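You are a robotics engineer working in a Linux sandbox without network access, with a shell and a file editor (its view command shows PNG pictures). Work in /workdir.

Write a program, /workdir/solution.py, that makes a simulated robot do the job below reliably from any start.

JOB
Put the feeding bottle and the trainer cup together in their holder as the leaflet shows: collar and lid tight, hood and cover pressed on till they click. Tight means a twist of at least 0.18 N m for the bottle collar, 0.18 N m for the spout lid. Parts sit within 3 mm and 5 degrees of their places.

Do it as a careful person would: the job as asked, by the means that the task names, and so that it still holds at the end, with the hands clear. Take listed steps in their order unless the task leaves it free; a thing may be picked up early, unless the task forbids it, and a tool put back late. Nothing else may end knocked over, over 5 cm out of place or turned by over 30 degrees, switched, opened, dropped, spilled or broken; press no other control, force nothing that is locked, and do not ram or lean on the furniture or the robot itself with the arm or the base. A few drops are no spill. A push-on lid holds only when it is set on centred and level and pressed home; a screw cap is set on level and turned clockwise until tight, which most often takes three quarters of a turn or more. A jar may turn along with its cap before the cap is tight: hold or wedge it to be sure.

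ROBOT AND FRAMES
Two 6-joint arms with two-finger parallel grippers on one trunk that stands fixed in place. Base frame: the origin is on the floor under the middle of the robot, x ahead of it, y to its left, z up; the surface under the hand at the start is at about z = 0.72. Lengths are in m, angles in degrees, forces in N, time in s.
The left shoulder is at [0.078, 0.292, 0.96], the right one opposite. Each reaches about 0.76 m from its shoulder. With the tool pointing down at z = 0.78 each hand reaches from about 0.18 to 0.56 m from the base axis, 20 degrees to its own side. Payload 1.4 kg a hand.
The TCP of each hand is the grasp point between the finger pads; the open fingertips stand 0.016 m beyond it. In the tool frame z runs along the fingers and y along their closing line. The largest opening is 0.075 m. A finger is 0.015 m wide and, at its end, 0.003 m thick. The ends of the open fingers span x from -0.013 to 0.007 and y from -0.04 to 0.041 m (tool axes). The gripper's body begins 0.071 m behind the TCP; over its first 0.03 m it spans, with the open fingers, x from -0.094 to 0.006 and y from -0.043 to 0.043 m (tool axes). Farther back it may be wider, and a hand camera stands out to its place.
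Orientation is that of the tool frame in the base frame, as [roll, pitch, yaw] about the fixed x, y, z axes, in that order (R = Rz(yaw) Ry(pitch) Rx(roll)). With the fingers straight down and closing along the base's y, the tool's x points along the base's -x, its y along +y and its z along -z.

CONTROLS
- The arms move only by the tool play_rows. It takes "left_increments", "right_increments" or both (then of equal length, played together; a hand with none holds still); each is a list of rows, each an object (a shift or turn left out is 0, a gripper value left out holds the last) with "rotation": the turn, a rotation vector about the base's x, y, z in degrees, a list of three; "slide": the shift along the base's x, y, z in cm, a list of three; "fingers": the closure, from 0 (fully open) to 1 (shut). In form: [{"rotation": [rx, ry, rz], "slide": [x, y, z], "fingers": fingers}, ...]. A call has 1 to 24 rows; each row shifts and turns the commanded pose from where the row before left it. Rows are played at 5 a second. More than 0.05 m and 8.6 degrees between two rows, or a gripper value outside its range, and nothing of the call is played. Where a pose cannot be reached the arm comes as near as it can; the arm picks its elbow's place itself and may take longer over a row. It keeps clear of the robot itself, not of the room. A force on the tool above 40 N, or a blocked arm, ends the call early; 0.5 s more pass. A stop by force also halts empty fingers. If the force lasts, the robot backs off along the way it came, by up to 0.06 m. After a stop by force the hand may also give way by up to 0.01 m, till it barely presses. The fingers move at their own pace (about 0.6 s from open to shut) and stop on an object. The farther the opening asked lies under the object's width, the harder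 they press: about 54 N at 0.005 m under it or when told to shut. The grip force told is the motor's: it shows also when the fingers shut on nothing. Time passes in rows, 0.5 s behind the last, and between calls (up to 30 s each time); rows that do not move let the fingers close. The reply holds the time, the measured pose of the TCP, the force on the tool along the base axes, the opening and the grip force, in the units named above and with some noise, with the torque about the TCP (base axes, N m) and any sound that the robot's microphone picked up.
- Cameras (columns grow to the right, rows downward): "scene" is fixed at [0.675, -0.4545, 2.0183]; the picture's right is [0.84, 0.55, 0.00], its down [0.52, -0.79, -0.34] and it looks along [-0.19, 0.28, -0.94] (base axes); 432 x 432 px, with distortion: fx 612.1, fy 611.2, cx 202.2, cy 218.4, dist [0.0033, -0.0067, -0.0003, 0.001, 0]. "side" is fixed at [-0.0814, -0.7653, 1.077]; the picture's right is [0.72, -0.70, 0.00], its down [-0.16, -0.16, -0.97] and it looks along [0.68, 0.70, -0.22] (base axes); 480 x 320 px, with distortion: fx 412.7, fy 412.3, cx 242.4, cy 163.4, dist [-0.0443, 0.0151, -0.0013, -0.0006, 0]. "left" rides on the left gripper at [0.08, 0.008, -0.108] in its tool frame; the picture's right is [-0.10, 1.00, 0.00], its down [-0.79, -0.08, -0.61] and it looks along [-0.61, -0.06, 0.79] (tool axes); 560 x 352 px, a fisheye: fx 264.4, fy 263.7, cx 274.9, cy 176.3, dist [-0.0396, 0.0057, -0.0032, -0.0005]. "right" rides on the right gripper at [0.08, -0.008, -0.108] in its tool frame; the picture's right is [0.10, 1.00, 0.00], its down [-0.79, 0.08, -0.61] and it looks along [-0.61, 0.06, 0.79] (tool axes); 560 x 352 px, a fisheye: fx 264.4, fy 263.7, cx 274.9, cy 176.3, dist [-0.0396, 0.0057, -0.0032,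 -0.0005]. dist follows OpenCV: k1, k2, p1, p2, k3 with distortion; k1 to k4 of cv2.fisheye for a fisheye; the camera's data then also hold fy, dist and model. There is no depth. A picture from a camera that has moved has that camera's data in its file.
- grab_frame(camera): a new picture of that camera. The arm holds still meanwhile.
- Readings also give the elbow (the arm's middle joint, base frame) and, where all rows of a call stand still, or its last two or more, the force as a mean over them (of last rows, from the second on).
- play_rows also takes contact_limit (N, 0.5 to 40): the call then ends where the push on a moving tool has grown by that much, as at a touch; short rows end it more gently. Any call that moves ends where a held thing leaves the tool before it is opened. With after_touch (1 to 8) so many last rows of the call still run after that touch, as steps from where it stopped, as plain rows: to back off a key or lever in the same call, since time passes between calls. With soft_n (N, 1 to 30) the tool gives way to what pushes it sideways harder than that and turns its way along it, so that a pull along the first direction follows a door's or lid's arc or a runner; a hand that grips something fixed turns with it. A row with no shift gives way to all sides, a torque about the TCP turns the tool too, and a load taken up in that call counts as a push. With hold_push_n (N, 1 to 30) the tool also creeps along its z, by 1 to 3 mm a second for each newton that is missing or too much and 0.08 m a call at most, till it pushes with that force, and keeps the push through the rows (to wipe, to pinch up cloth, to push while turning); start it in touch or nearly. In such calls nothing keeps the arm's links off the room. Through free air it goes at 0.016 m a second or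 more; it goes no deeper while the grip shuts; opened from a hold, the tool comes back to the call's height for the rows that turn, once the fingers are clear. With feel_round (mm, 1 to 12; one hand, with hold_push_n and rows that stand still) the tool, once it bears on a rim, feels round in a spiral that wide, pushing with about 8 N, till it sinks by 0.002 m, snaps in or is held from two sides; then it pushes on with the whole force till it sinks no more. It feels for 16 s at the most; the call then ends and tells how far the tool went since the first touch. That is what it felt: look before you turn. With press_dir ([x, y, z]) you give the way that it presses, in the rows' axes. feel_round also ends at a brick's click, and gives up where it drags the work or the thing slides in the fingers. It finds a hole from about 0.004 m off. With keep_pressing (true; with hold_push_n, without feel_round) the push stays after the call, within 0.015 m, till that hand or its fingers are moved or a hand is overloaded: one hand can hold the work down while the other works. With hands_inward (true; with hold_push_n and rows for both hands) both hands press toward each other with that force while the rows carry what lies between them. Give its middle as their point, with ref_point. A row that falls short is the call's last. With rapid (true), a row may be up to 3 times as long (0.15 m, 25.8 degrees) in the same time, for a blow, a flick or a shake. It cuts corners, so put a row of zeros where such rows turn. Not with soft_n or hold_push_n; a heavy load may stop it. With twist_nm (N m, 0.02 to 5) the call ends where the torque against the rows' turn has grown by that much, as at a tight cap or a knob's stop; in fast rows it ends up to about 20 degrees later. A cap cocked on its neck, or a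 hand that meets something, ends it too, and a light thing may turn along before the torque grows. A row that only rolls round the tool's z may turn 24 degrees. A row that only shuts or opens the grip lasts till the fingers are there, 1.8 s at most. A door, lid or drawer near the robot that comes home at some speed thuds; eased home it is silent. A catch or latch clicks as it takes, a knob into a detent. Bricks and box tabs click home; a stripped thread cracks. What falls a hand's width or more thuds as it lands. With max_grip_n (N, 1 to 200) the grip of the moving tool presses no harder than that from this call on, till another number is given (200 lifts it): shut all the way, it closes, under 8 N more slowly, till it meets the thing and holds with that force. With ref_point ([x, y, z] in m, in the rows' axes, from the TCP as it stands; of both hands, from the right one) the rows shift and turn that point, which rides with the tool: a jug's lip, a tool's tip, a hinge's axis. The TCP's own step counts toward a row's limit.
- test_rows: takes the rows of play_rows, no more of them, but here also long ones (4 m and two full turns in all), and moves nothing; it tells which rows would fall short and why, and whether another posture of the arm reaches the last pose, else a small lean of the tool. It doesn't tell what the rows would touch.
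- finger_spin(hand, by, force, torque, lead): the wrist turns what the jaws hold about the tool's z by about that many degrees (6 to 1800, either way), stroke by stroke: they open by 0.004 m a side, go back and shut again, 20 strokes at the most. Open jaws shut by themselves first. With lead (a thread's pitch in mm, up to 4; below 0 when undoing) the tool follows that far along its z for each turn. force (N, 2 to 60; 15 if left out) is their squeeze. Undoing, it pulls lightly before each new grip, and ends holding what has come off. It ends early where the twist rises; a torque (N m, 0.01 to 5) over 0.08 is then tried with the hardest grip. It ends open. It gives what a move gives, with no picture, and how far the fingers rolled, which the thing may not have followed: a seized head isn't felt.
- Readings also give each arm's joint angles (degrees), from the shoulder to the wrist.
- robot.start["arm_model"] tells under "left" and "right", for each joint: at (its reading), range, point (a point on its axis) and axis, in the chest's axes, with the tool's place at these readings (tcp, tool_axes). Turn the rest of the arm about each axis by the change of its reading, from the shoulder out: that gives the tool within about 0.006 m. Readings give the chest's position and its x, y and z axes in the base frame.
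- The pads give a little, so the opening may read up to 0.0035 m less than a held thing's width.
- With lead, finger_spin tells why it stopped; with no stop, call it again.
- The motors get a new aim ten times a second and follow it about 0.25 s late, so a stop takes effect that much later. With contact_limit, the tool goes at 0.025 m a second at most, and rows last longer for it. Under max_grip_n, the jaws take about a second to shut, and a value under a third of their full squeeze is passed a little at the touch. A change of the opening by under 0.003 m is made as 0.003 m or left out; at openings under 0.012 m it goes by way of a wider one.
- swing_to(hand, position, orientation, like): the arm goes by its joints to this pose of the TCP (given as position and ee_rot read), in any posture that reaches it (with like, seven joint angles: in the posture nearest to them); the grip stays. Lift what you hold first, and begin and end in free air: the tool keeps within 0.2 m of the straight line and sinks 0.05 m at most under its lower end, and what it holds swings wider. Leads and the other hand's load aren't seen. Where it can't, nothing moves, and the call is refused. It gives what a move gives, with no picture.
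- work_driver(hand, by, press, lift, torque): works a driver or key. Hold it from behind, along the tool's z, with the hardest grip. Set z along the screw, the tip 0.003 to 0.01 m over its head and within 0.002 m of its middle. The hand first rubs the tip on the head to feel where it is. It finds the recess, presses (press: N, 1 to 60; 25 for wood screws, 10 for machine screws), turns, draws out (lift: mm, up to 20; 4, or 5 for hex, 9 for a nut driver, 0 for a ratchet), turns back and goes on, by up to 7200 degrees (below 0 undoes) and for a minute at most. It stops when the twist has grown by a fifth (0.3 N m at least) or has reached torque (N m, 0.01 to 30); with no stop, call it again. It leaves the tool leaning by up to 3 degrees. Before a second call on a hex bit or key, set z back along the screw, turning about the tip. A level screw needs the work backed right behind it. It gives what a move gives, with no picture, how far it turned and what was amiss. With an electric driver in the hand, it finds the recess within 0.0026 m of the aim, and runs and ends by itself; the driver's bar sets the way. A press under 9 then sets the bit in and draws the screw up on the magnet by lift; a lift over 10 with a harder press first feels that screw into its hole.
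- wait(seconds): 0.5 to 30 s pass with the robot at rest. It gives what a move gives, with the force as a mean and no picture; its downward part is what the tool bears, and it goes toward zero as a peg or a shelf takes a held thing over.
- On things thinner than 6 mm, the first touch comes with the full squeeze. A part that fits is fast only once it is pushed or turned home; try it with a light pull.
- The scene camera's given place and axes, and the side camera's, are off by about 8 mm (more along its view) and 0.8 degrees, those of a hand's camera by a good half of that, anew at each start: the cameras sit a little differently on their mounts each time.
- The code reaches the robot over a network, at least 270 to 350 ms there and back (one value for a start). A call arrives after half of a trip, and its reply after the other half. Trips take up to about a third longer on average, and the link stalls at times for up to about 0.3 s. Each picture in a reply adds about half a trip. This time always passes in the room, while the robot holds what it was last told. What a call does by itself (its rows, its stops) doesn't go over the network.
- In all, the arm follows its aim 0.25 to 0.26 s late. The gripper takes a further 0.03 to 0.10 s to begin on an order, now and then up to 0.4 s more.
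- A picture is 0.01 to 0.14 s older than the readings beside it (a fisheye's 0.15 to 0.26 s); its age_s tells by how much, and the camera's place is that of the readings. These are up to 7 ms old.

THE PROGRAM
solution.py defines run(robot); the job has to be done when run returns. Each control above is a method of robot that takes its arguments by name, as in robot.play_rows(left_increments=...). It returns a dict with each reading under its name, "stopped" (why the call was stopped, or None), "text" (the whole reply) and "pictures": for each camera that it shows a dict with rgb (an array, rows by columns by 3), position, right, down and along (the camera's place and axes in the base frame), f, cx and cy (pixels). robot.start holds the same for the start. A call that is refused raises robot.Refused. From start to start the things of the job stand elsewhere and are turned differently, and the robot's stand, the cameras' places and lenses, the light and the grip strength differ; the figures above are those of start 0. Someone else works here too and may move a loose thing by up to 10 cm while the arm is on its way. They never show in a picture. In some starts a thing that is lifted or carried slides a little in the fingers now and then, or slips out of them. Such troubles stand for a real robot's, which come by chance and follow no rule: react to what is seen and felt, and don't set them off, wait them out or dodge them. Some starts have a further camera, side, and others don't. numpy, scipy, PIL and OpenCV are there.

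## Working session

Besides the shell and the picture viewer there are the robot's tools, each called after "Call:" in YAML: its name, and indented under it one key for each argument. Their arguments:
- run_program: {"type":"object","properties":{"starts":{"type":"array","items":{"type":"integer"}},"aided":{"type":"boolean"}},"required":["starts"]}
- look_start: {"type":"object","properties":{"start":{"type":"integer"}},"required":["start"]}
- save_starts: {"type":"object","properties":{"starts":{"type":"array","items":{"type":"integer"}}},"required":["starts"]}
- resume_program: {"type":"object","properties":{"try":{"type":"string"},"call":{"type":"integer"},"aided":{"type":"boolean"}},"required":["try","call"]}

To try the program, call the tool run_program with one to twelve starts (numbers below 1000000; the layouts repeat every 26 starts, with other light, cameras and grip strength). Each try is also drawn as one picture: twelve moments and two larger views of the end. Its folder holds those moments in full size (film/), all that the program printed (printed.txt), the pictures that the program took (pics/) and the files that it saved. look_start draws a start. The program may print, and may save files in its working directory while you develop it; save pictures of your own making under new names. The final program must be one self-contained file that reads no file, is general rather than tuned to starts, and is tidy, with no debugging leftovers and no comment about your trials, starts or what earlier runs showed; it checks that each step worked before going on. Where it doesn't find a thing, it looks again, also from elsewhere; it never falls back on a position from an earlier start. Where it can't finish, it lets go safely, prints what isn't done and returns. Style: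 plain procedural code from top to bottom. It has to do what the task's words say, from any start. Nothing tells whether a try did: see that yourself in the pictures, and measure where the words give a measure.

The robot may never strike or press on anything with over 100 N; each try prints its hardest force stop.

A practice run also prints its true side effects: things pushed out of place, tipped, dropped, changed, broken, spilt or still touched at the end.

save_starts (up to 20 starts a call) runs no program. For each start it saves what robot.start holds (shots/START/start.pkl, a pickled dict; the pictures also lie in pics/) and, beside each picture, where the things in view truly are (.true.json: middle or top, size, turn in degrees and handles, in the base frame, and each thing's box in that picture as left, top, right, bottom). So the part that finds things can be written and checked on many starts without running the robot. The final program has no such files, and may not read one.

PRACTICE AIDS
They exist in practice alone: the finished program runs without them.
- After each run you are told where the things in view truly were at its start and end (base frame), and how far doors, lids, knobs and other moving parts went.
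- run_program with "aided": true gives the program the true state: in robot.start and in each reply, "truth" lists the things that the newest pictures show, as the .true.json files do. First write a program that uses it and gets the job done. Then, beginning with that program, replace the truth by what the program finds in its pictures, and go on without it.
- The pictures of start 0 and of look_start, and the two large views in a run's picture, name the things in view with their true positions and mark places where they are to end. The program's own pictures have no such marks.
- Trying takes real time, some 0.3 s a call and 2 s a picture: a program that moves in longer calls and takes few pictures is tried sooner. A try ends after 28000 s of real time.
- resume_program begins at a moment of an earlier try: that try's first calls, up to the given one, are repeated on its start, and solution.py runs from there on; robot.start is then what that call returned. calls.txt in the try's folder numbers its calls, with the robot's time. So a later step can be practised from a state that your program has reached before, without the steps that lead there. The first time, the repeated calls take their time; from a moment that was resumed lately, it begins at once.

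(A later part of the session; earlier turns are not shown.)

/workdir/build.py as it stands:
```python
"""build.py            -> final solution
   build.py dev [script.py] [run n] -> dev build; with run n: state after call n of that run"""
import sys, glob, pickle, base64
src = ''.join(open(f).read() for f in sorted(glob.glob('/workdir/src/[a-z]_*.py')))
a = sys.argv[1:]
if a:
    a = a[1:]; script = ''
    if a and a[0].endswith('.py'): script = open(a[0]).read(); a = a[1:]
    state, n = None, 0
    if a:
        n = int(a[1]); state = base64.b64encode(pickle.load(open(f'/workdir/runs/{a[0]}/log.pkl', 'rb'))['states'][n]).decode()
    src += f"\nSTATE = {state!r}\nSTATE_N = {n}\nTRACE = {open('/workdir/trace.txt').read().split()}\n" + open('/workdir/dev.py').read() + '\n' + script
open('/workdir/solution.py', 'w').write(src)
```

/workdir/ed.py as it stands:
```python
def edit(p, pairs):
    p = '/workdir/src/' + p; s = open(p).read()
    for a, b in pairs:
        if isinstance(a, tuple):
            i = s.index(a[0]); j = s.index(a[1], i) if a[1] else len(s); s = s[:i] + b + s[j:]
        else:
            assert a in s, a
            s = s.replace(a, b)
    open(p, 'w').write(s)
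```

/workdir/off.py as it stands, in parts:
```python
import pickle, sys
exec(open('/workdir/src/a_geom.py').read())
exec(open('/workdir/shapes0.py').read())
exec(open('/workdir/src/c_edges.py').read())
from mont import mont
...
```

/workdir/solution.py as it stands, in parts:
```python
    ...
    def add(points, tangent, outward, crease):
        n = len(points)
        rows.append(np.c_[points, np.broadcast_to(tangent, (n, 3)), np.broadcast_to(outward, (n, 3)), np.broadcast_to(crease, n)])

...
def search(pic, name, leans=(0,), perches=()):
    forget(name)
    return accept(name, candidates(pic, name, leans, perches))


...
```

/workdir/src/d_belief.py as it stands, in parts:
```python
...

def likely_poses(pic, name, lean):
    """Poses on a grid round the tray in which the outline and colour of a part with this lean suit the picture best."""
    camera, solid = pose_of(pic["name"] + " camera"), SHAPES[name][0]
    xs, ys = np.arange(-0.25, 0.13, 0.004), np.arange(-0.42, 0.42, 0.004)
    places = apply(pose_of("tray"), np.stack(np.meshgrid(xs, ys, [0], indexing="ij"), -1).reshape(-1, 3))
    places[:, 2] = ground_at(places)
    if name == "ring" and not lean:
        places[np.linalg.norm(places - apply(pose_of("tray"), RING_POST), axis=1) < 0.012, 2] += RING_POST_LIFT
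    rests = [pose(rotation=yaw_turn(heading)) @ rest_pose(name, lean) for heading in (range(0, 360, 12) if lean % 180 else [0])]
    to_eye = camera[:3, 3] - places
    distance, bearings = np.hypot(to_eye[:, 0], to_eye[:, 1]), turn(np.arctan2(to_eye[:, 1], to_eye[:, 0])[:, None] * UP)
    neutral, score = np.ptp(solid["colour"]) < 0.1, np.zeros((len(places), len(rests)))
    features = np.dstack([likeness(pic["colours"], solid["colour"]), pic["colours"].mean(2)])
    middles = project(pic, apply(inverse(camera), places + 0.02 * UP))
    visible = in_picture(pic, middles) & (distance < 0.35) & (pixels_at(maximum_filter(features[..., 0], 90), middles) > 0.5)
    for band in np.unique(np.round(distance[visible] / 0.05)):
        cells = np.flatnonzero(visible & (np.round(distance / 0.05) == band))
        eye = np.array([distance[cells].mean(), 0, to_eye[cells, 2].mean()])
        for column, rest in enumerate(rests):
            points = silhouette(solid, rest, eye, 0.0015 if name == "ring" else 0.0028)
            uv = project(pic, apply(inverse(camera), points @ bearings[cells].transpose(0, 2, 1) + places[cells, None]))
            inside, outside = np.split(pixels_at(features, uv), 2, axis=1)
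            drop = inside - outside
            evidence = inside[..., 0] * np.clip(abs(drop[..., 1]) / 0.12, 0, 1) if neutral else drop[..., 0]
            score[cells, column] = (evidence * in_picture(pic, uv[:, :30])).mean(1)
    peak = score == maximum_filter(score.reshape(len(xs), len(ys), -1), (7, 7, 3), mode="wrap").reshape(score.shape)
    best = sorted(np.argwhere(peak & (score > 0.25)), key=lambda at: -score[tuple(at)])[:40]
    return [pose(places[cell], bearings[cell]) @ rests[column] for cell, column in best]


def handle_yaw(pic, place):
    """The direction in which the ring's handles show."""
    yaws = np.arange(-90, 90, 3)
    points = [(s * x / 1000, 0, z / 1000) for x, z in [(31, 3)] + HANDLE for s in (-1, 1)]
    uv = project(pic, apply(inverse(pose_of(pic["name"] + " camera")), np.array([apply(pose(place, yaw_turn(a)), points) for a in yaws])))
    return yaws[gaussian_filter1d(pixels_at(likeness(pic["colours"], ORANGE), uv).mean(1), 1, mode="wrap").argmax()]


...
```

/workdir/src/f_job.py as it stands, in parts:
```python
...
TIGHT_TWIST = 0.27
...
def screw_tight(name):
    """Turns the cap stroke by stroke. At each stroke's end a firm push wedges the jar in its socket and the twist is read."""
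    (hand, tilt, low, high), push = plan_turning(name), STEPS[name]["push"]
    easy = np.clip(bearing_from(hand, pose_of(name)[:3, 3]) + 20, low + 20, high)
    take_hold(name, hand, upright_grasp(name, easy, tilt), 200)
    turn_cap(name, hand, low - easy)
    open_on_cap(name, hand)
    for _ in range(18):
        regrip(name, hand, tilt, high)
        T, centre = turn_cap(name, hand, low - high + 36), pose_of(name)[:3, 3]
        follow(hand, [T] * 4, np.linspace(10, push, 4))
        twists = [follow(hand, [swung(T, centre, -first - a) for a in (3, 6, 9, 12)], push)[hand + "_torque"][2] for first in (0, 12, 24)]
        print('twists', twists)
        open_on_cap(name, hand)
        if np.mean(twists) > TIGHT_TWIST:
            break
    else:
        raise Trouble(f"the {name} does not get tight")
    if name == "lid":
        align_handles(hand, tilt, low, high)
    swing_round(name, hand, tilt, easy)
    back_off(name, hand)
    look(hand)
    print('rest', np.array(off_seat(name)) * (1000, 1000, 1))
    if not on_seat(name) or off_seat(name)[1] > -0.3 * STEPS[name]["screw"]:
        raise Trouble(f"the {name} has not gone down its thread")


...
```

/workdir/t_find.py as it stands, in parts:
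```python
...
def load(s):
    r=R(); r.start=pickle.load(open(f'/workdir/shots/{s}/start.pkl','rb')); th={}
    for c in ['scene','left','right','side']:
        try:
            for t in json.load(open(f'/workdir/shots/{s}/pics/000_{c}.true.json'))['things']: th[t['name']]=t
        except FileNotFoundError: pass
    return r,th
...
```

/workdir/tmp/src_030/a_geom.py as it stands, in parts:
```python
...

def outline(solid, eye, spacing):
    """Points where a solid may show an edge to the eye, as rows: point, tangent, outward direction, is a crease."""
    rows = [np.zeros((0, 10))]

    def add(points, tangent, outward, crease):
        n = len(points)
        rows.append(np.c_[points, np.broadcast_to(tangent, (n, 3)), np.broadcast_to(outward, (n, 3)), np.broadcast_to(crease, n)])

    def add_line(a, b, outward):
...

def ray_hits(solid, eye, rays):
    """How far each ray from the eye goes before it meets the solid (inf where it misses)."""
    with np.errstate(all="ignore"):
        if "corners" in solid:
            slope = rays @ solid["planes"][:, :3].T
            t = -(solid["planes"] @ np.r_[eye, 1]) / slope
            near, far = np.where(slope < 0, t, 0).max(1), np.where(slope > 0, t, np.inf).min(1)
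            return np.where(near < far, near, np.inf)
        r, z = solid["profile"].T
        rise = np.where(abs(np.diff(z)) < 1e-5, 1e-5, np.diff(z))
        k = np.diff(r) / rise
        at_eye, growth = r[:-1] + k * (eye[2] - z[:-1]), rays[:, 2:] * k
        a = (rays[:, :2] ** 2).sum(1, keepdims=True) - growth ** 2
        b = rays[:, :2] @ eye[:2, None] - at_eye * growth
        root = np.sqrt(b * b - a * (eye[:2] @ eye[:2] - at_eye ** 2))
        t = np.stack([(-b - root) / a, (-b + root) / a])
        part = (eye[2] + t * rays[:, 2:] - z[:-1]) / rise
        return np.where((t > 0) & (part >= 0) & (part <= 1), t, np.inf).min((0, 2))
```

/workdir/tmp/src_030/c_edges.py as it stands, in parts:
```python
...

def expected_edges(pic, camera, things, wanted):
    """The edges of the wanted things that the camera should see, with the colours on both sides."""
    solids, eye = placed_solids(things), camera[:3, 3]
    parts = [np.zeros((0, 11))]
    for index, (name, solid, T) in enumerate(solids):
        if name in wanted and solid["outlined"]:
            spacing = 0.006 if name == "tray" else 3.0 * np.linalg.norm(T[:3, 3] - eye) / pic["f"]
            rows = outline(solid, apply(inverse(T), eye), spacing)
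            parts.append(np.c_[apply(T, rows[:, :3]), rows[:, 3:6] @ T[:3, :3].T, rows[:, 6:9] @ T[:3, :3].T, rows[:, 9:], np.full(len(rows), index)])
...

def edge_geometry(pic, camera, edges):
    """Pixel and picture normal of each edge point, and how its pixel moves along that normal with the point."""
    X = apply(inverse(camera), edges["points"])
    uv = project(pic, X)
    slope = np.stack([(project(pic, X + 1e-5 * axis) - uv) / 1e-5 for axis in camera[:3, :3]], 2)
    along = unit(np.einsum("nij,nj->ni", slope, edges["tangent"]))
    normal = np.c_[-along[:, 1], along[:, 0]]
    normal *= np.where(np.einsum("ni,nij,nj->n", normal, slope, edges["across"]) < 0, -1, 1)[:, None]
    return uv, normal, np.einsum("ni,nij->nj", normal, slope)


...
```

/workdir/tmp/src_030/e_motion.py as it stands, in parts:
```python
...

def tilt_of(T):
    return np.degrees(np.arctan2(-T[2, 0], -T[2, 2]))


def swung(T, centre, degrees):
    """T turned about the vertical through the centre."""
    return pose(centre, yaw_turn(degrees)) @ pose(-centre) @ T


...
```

```bash
cd /workdir && grep -E "NOTE|Trouble|Giving|Not done|together|Traceback|Error" runs/031_start55/printed.txt | cut -c1-200; echo; tail -n 14 runs/031_start0/printed.txt | cut -c1-200; grep -E "NOTE|Trouble" runs/031_start0/printed.txt | cut -c1-100 | uniq -c
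```

```text
NOTE ring {'name': 'handle ring', 'centre': [0.52, -0.316, 0.746], 'size': [0.124, 0.057, 0.052], 'yaw': -132.0, 'tilt': 3, 'foot_top_z': [0.717, 0.775], 'n': 0}
NOTE SHIFT bottle 208 73 5
NOTE holder 0.9613970588235294 [ 0.1  0.   0.  -0.   0.  -0.1]
NOTE SHIFT teat 130 25 5
NOTE holder 0.948943293576062 [ 0.  -0.   0.   0.  -0.  -0.1]
NOTE SHIFT cup 316 9 5
NOTE holder 0.9350896252036937 [-0.   0.   0.  -0.   0.  -0.1]
Trouble: the ring is not where it was.
NOTE examine ring [(np.float64(0.88), 62)]
NOTE examine ring [(np.float64(1.86), 63)]
NOTE examine ring [(np.float64(0.83), 26), (np.float64(0.78), 26), (np.float64(0.7), 25)]
NOTE examine ring [(np.float64(1.79), 27), (np.float64(1.74), 27), (np.float64(1.65), 26)]
NOTE examine ring [(np.float64(0.82), 0), (np.float64(0.82), 0), (np.float64(0.81), 0), (np.float64(0.69), 2), (np.float64(0.57), 2)]
NOTE examine ring [(np.float64(1.8), 1), (np.float64(1.8), 1), (np.float64(1.79), 1), (np.float64(1.66), 1), (np.float64(1.54), 1)]
NOTE SHIFT cover 317 12 -3
NOTE holder 0.9060516292848076 [-0.  0.  0. -0.  0.  0.]
NOTE final ['vent', 'teat'] [] -1.0
The bottle and the cup are put together.

  #133 t209 l 4x cmd[0. 0. 0.] rot[0. 0. 0.] mv[0.  0.1 0. ] F[-0.2 -0.3 -0.5] Tz0.02 op24.9 g1   
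Trouble: no room test.
== #133 let_go teat
  #134 t210 l 4x cmd[0.  0.1 0. ] rot[0. 0. 0.] mv[-0.1  0.  -0.1] F[-0.3  0.7  0.3] Tz0.04 op24.9 g1   
Giving up: no room test.
  #135 t214 l 8x cmd[ -5.2   2.9 -80.6] rot[ 0.5  0.9 -0. ] mv[ -1.    0.5 -69.6] F[0.3 0.3 3.9] Tz-0.02 op24.9 g1 {'contact_limit': 10}  
  #136 t216 l 4x cmd[ 4.1 -2.4 10.9] rot[-0.4 -0.8  0. ] mv[ 0.  -0.6  0.4] F[ 2.  -0.6  0.2] Tz-0.02 op24.9 g2   
  #137 t218 l 3x cmd[0. 0. 0.] rot[0. 0. 0.] mv[ 0.5  0.5 -0.2] F[ 0.3 -0.3  0.4] Tz0.02 op75.0 g0 {'max_grip_n': 200}  
  #138 t220 l 8x cmd[ 4.  -2.2 88.1] rot[-0.5 -1.   0. ] mv[ 0.2 -0.7 78.3] F[-0.5  0.3 -1. ] Tz-0.03 op75.0 g0   
  #139 t222 r 4x cmd[ 2.1 -0.6 -1.2] rot[-0.3  0.2 -0.2] mv[ 0.1 -0.2 -0.3] F[-0.9  0.1 -0.1] Tz0.00 op75.0 g0   
  #140 t224 r 3x cmd[0. 0. 0.] rot[-0.  0. -0.] mv[0. 0. 0.] F[-1.   0.8  0. ] Tz0.01 op75.0 g0 {'max_grip_n': 200}  
  #141 t226 r 9x cmd[ 1.5 -0.6 78.2] rot[0.2 0.6 0. ] mv[ 3.7 -0.7 77.3] F[-1.6  0.6 -2.8] Tz0.01 op75.0 g0   
Not done: teat, collar, hood, cup, ring, lid, cover.
                                                                                                                                                                                                        
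      1 NOTE ring {'name': 'handle ring', 'centre': [0.522, -0.258, 0.759], 'size': [0.124, 0.057, 0.052], '
      1 Trouble: test.
      9 Trouble: no room test.
```

```bash
cd /workdir && python3 - <<'EOF'
import re,glob
for f in sorted(glob.glob('src/*.py')):
    L=open(f).read().split('\n'); out=[]
    for l in L:
        if re.search(r"print\('|print\(name,", l) and not l.endswith('# dev'):
            l+='  # dev'; print(f, l.strip()[:110])
        out.append(l)
    open(f,'w').write('\n'.join(out))
s=open('build.py').read()
s=s.replace("open('/workdir/solution.py', 'w')", "else:\n    src = ''.join(l for l in src.splitlines(True) if not l.rstrip().endswith('# dev'))\nopen('/workdir/solution.py', 'w')")
open('build.py','w').write(s)
EOF
python3 build.py && cat > chk.py <<'EOF'
import ast, re, builtins, symtable
src=open('/workdir/solution.py').read(); tree=ast.parse(src)
top=set()
for n in tree.body:
    if isinstance(n,(ast.FunctionDef,ast.ClassDef)): top.add(n.name)
    elif isinstance(n,ast.Assign): top|={x.id for t in n.targets for x in ast.walk(t) if isinstance(x,ast.Name)}
    elif isinstance(n,(ast.Import,ast.ImportFrom)): top|={(a.asname or a.name) for a in n.names}
loads={x.id for x in ast.walk(tree) if isinstance(x,ast.Name) and isinstance(x.ctx,ast.Load)}
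print('unused top:', sorted(top-loads))
for f in tree.body:
    if isinstance(f,ast.FunctionDef):
        st={x.id for x in ast.walk(f) if isinstance(x,ast.Name) and isinstance(x.ctx,ast.Store)}|{a.arg for x in ast.walk(f) if isinstance(x,ast.arguments) for a in x.args+([x.vararg] if x.vararg else [])+([x.kwarg] if x.kwarg else [])}|{x.name for x in ast.walk(f) if isinstance(x,(ast.FunctionDef,ast.ExceptHandler)) and x is not f and x.name}
        ld={x.id for x in ast.walk(f) if isinstance(x,ast.Name) and isinstance(x.ctx,ast.Load)}
        if st-ld-{'_'}: print(f.name,'unused', st-ld-{'_'})
        if ld-st-top-set(dir(builtins)): print(f.name,'UNDEFINED', ld-st-top-set(dir(builtins)))
        if st&top: print(f.name,'shadows', st&top)
print(len(src.splitlines()),'lines; longest', max(map(len,src.splitlines())))
for i,l in enumerate(src.splitlines(),1):
    if 'print(' in l or re.search(r'\bopen\(|truth',l): print(i,l.strip()[:140])
EOF
python3 chk.py
```

```text
src/d_belief.py if change > 4: print('NOTE slide', name, len(pics), '%.2f %.2f' % (trials[0][0], score), step_between(MEAN[nam
src/d_belief.py print('NOTE holder', share, step_between(last, found))  # dev
src/f_job.py print('NOTE examine', name, [(round(s, 2), round(lean_of(T))) for s, T, _ in sorted(trials, key=lambda t: -t[0
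src/f_job.py print(name, best[1], round(tilt_of(inverse(part) @ best[2])), 'yaw %.0f cost %.1f' % (tool_yaw(best[2]), best[
src/f_job.py print('dip %.1f %.1f' % (1000 * (height - catch), lean))  # dev
src/f_job.py print('down', np.array(off_seat(name)) * (1000, 1000, 1))  # dev
src/f_job.py print('rest', np.array(off_seat(name)) * (1000, 1000, 1))  # dev
src/f_job.py print('turning', min(options)[1:])  # dev
src/f_job.py print('handles off', handles_off())  # dev
src/f_job.py print('twists', twists)  # dev
src/f_job.py print('rest', np.array(off_seat(name)) * (1000, 1000, 1))  # dev
src/f_job.py print('NOTE final', [n for n in PARTS if n not in seen], amiss, round(handles_off(), 1))  # dev
unused top: ['run', 'tilt_of']
outline shadows {'distance'}
expected_edges shadows {'distance'}
likely_poses shadows {'distance'}
1726 lines; longest 150
1680 print(f"The {name} is not to be found.")
1688 print(f"Trouble: {trouble}.")
1722 print(f"Giving up: {trouble}.")
1726 print("Not done: " + ", ".join(to_do) + "." if to_do else "The bottle and the cup are put together.")
```

```bash
cd /workdir && grep -n -B8 -A8 "out of reach" runs/030_start66/printed.txt | cut -c1-210; python3 - <<'EOF'
import pickle
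L=pickle.load(open('/workdir/runs/030_start66/log.pkl','rb'))
for c in L['calls']:
    if 'reach' in c['reply']['text']: print(c['n'], c['reply']['text'][:700])
EOF
awk 'length>135' solution.py | wc -l
```

```text
519-== #440 set_on cup right 255
520-NOTE SHIFT cup 241 75 -5
521-  #441 t737 l 3x cmd[  0.2 -66.7  -2.1] rot[-0.3 -0.9  0. ] mv[  0.7 -66.5  -2.1] F[1.6 1.6 1.2] Tz-0.04 op74.5 g0   
522-  #442 t739 r 3x cmd[-2.5 -1.1 56.2] rot[-0.3  0.6 -0. ] mv[-0.5  0.2 55.6] F[-1.3 -0.5 -2. ] Tz0.00 op55.0 g25   
523-  #443 t740 r 1x cmd[-0.6 -0.8 -2.3] rot[0.3 0.2 0.2] mv[ 0.6 -0.6  0.9] F[ 3.9  0.5 -0.5] Tz0.02 op55.0 g24   
524-  #444 t743 r 9x cmd[-139.6  -20.2   -0.8] rot[ 2.4  0.5 34.3] mv[-136.   -21.4    6. ] F[ 3.7  1.  -0.1] Tz-0.04 op55.0 g24   
525-  #445 t744 r 2x cmd[ -3.9  -3.1 -51.8] rot[-1.1  1.4 -0. ] mv[ -5.3  -3.1 -40.2] F[0.5 0.2 0.5] Tz-0.03 op55.0 g25   
526-  #446 t745 r 1x cmd[7.  2.8 2.9] rot[ 0.  -1.  -0.1] mv[ 3.5  2.3 -1.5] F[-2.9 -2.6 -0.1] Tz-0.03 op55.0 g25   
527:  #447 t750 l 17x cmd[ -65.3 -366.9 -136.1] rot[ -7.2 -14.9  25.4] mv[ -57. -360. -131.] F[ 0.3 -0.1  2. ] Tz-0.02 op74.5 g0   {'left hand out of reach, approached as far as the arm can': "row 17 (row 17: t
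528:Trouble: the left hand was stopped: out of reach.
529-== #447 let_go cup
530-  #448 t751 r 4x cmd[-2.1 -1.   3.9] rot[ 0.4  0.3 -0.3] mv[ 0.7 -0.5  0.2] F[1.2 1.6 0.6] Tz0.03 op55.0 g25   
531-== #448 put_down cup right
532-  #449 t756 l 17x cmd[ 58.3 360.7 136.2] rot[  7.2  13.4 -25.6] mv[ 54.1 359.2 127.9] F[-0.1 -1.4 -1.7] Tz0.06 op74.5 g0   
533-  #450 t757 l 1x cmd[ 0.5  0.2 -7.6] rot[-0.6  1.9 -0.2] mv[ 0.2  1.  -3.3] F[-2.2 -1.8 -1.9] Tz-0.01 op74.5 g0   
534-  #451 t758 l 1x cmd[ 0.4 -0.1  0.9] rot[-0.2 -0.1  0. ] mv[0.8 0.2 0.5] F[-1.5 -1.2 -1.9] Tz0.01 op74.5 g0   
535-  #452 t759 l 1x cmd[0.4 0.  1.6] rot[-0.1 -0.2 -0. ] mv[ 1.3 -0.1  1.5] F[-1.3 -1.2 -0.7] Tz0.01 op74.5 g0   
536-  #453 t760 r 2x cmd[ 2.8  1.9 36.4] rot[ 0.7 -0.8  0. ] mv[ 0.4  1.1 29.5] F[ 2.4  1.  -1.9] Tz-0.02 op55.0 g24   
447 time_s: 749.5
left_position: [0.2683, -0.0032, 0.8301]
left_ee_rot: [176.9, 35.9, 159.5]
left_wrist_force: [0.3, -0.1, 2.0]
left_torque: [0.07, 0.04, -0.02]
left_opening: 0.0745
left_grasp_force: 0.1
left_joint angles: [63.0, 16.5, 0.0, 125.6, 12.0, 115.8, 37.5]
left_elbow: [0.1031, 0.215, 1.2131]
left hand out of reach, approached as far as the arm can: row 17 (row 17: the arm would meet the robot's body; short by 0.009 m and 1.0 degrees)
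right_position: [0.4091, -0.0613, 0.8185]
right_ee_rot: [177.5, 26.9, -122.6]
right_wrist_force: [-1.4, -1.0, -0.3]
right_torque: [0.04, -0.02, -0.02]
right_opening: 0.055
right_grasp_force: 24.7
right_joint angles: [31.4, 29.7, 0.0, 106.4, 20.4, 76.3, -23
24
```

```bash
cd /workdir && grep -l "out of reach" runs/02[3-9]*/printed.txt runs/03*/printed.txt; grep -n -B6 -A3 "out of reach" runs/029_start2/printed.txt | cut -c1-260; python3 - <<'EOF'
import pickle,glob
L=pickle.load(open('/workdir/runs/029_start2/log.pkl','rb'))
for c in L['calls']:
    if 'reach' in c['reply']['text']: print(c['n'], c['reply']['text'][:1000])
EOF
```

```text
runs/024_start12/printed.txt
runs/029_start2/printed.txt
runs/030_start66/printed.txt
571- #462 fit l cup true[  20. -109.    6.] yaw-97.0 tilt77 err[-1.1  0.   0.1] lean76.2 | 
572-== #462 set_on cup left 135
573-  #463 t828 l 3x cmd[-1.8  1.4 69.2] rot[ 0.3  0.4 -0. ] mv[ 0.4  0.7 69.8] F[-1.5  0.3 -1.4] Tz0.04 op55.4 g20   
574-  #464 t833 l 20x cmd[-11.4  45.3  -8.5] rot[ 95.9  32.3 -88.9] mv[-7.1 45.   4.2] F[-3.7  4.1 -0.5] Tz0.02 op55.3 g22   
575-  #465 t834 l 2x cmd[ -3.3   2.3 -36.7] rot[ 0.2 -0.2  0.6] mv[ -1.    0.2 -32.9] F[ 0.4 -0.1  0.8] Tz-0.03 op55.3 g22   
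576-  #466 t837 r 3x cmd[ 1.5  0.2 65.8] rot[ 0.  -0.   0.1] mv[ 1.1  0.1 60.3] F[-2.3  0.3 -1.8] Tz-0.04 op75.0 g0   
577:  #467 t839 r 14x cmd[-121.  211.    1.] rot[  7.8 -29.7 -24. ] mv[-56.2 133.6  -5.4] F[ 0.4 -0.6  0.1] Tz0.06 op75.0 g0   {'right hand out of reach, approached as far as the arm can': 'row 9 (row 9: the arm would meet the other arm; short by 0.007 m and 1
578:Trouble: the right hand was stopped: out of reach.
579-== #467 let_go cup
580-  #468 t841 l 4x cmd[ 2.4 -1.1  5.5] rot[-0.9  0.2  0.1] mv[ 0.6  0.1 -0.3] F[ 0.4 -0.7 -0.5] Tz-0.01 op55.3 g22   
581-== #468 put_down cup left
467 time_s: 839.4
left_position: [0.4503, 0.0611, 0.8266]
left_ee_rot: [-179.0, -37.4, 50.5]
left_wrist_force: [-0.6, -0.4, 0.5]
left_torque: [-0.04, 0.0, -0.02]
left_opening: 0.0553
left_grasp_force: 21.9
left_joint angles: [48.5, 56.6, 0.0, 70.5, 60.9, 126.6, -78.1]
left_elbow: [0.2191, 0.12, 1.1051]
right_position: [0.2733, -0.1048, 1.011]
right_ee_rot: [-170.5, 27.2, -151.6]
right_wrist_force: [0.4, -0.6, 0.1]
right_torque: [0.0, 0.05, 0.06]
right_opening: 0.075
right_grasp_force: 0.0
right_joint angles: [50.3, -7.8, 0.0, 106.1, 59.5, 108.8, 20.4]
right_elbow: [0.05, -0.312, 1.2221]
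right hand out of reach, approached as far as the arm can: row 9 (row 9: the arm would meet the other arm; short by 0.007 m and 1.0 degrees)
right joints allow a turn about the tool's z of: [100.0, 0.0]
chest position: [0.0, 0.0001, 0.9601]
chest axes: [[1.0, 0.0, 0.0], [0.0, 1.0, 0.0], [0.0, 0.0, 1.0]]
```

```bash
cd /workdir && cat > /tmp/e.py <<'EOF'
from ed import edit
import re
edit('e_motion.py', [(('def tilt_of', 'def swung'), '')])
edit('f_job.py', [("round(tilt_of(inverse(part) @ best[2])), ", ""),
('''        if np.mean(twists) > TIGHT_TWIST:
            break
''', '''        if np.mean(twists) > TIGHT_TWIST:
            print(f"The {name} is tight at a twist of {np.mean(twists):.2f} N m.")
            break
''')])
for f, fn, end in (('a_geom.py', 'def outline', 'def ray_hits'), ('c_edges.py', 'def expected_edges', 'def edge_geometry'), ('d_belief.py', 'def likely_poses', 'def handle_yaw')):
    s = open('/workdir/src/' + f).read(); i, j = s.index(fn), s.index(end)
    open('/workdir/src/' + f, 'w').write(s[:i] + re.sub(r'\bdistance\b', 'away', s[i:j]) + s[j:])
EOF
PYTHONPATH=. python3 /tmp/e.py; python3 build.py; python3 chk.py; diff -r src tmp/src_030 | grep -E "^<" | grep -E "away" | cut -c1-170; awk 'length>140 {print FNR": "length}' solution.py | tr '\n' ' '; head -20 solution.py
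```

```text
unused top: ['run']
1723 lines; longest 150
1626 print(f"The {name} is tight at a twist of {np.mean(twists):.2f} N m.")
1677 print(f"The {name} is not to be found.")
1685 print(f"Trouble: {trouble}.")
1719 print(f"Giving up: {trouble}.")
1723 print("Not done: " + ", ".join(to_do) + "." if to_do else "The bottle and the cup are put together.")
<     away, bearing = np.hypot(*eye[:2]) + 1e-9, np.arctan2(eye[1], eye[0])
<         grazing = (r[i] - nz[i] * (eye[2] - z[i]) / nr[i]) / away if nr[i] > 0.1 else 2
<         below, above = (nr[j] * (away * np.cos(a - bearing) - r[i]) + nz[j] * (eye[2] - z[i]) > 0 for j in (i - 1, i))
<     sight, away = unit(points - eye), np.linalg.norm(points - eye, axis=1)
<         seen &= hits.min(1) > away - (0.006 if offset else 0.002)
<     away, bearings = np.hypot(to_eye[:, 0], to_eye[:, 1]), turn(np.arctan2(to_eye[:, 1], to_eye[:, 0])[:, None] * UP)
<     visible = in_picture(pic, middles) & (away < 0.35) & (pixels_at(maximum_filter(features[..., 0], 90), middles) > 0.5)
<     for band in np.unique(np.round(away[visible] / 0.05)):
<         cells = np.flatnonzero(visible & (np.round(away / 0.05) == band))
<         eye = np.array([away[cells].mean(), 0, to_eye[cells, 2].mean()])
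213: 147 214: 149 217: 143 234: 145 249: 143 308: 150 795: 141 830: 150 1120: 143 1192: 150 1274: 147 1419: 148 from contextlib import suppress
from itertools import product

import numpy as np
import cv2
from numpy.linalg import inv as inverse
from scipy.ndimage import gaussian_filter1d, maximum_filter
from scipy.spatial import ConvexHull
from scipy.spatial.transform import Rotation

UP = np.array([0.0, 0.0, 1.0])


# ---------------------------------------------------------------- poses (4 x 4 matrices)

def unit(v):
    return v / (np.linalg.norm(v, axis=-1, keepdims=True) + 1e-12)


def turn(vector):
```

```bash
cd /workdir && python3 - <<'EOF'
s=open('src/a_geom.py').read()
s='''"""Puts the feeding bottle and the trainer cup together in their holder, in the leaflet's order.

Models of the parts are matched to the edges in the hand cameras' pictures. That tells where each part is, how it sits in
the fingers and how far each hand is from its readings. One hand carries a part to its seat while the other one watches.
Collar and lid are turned till the twist shows them tight; hood and cover are pressed till they click.
"""
'''+s
open('src/a_geom.py','w').write(s)
EOF
python3 build.py && python3 chk.py | head -2 && cp solution.py tmp/final_v1.py && cp -r src tmp/src_v1
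```

```text
unused top: ['run']
1729 lines; longest 150
```

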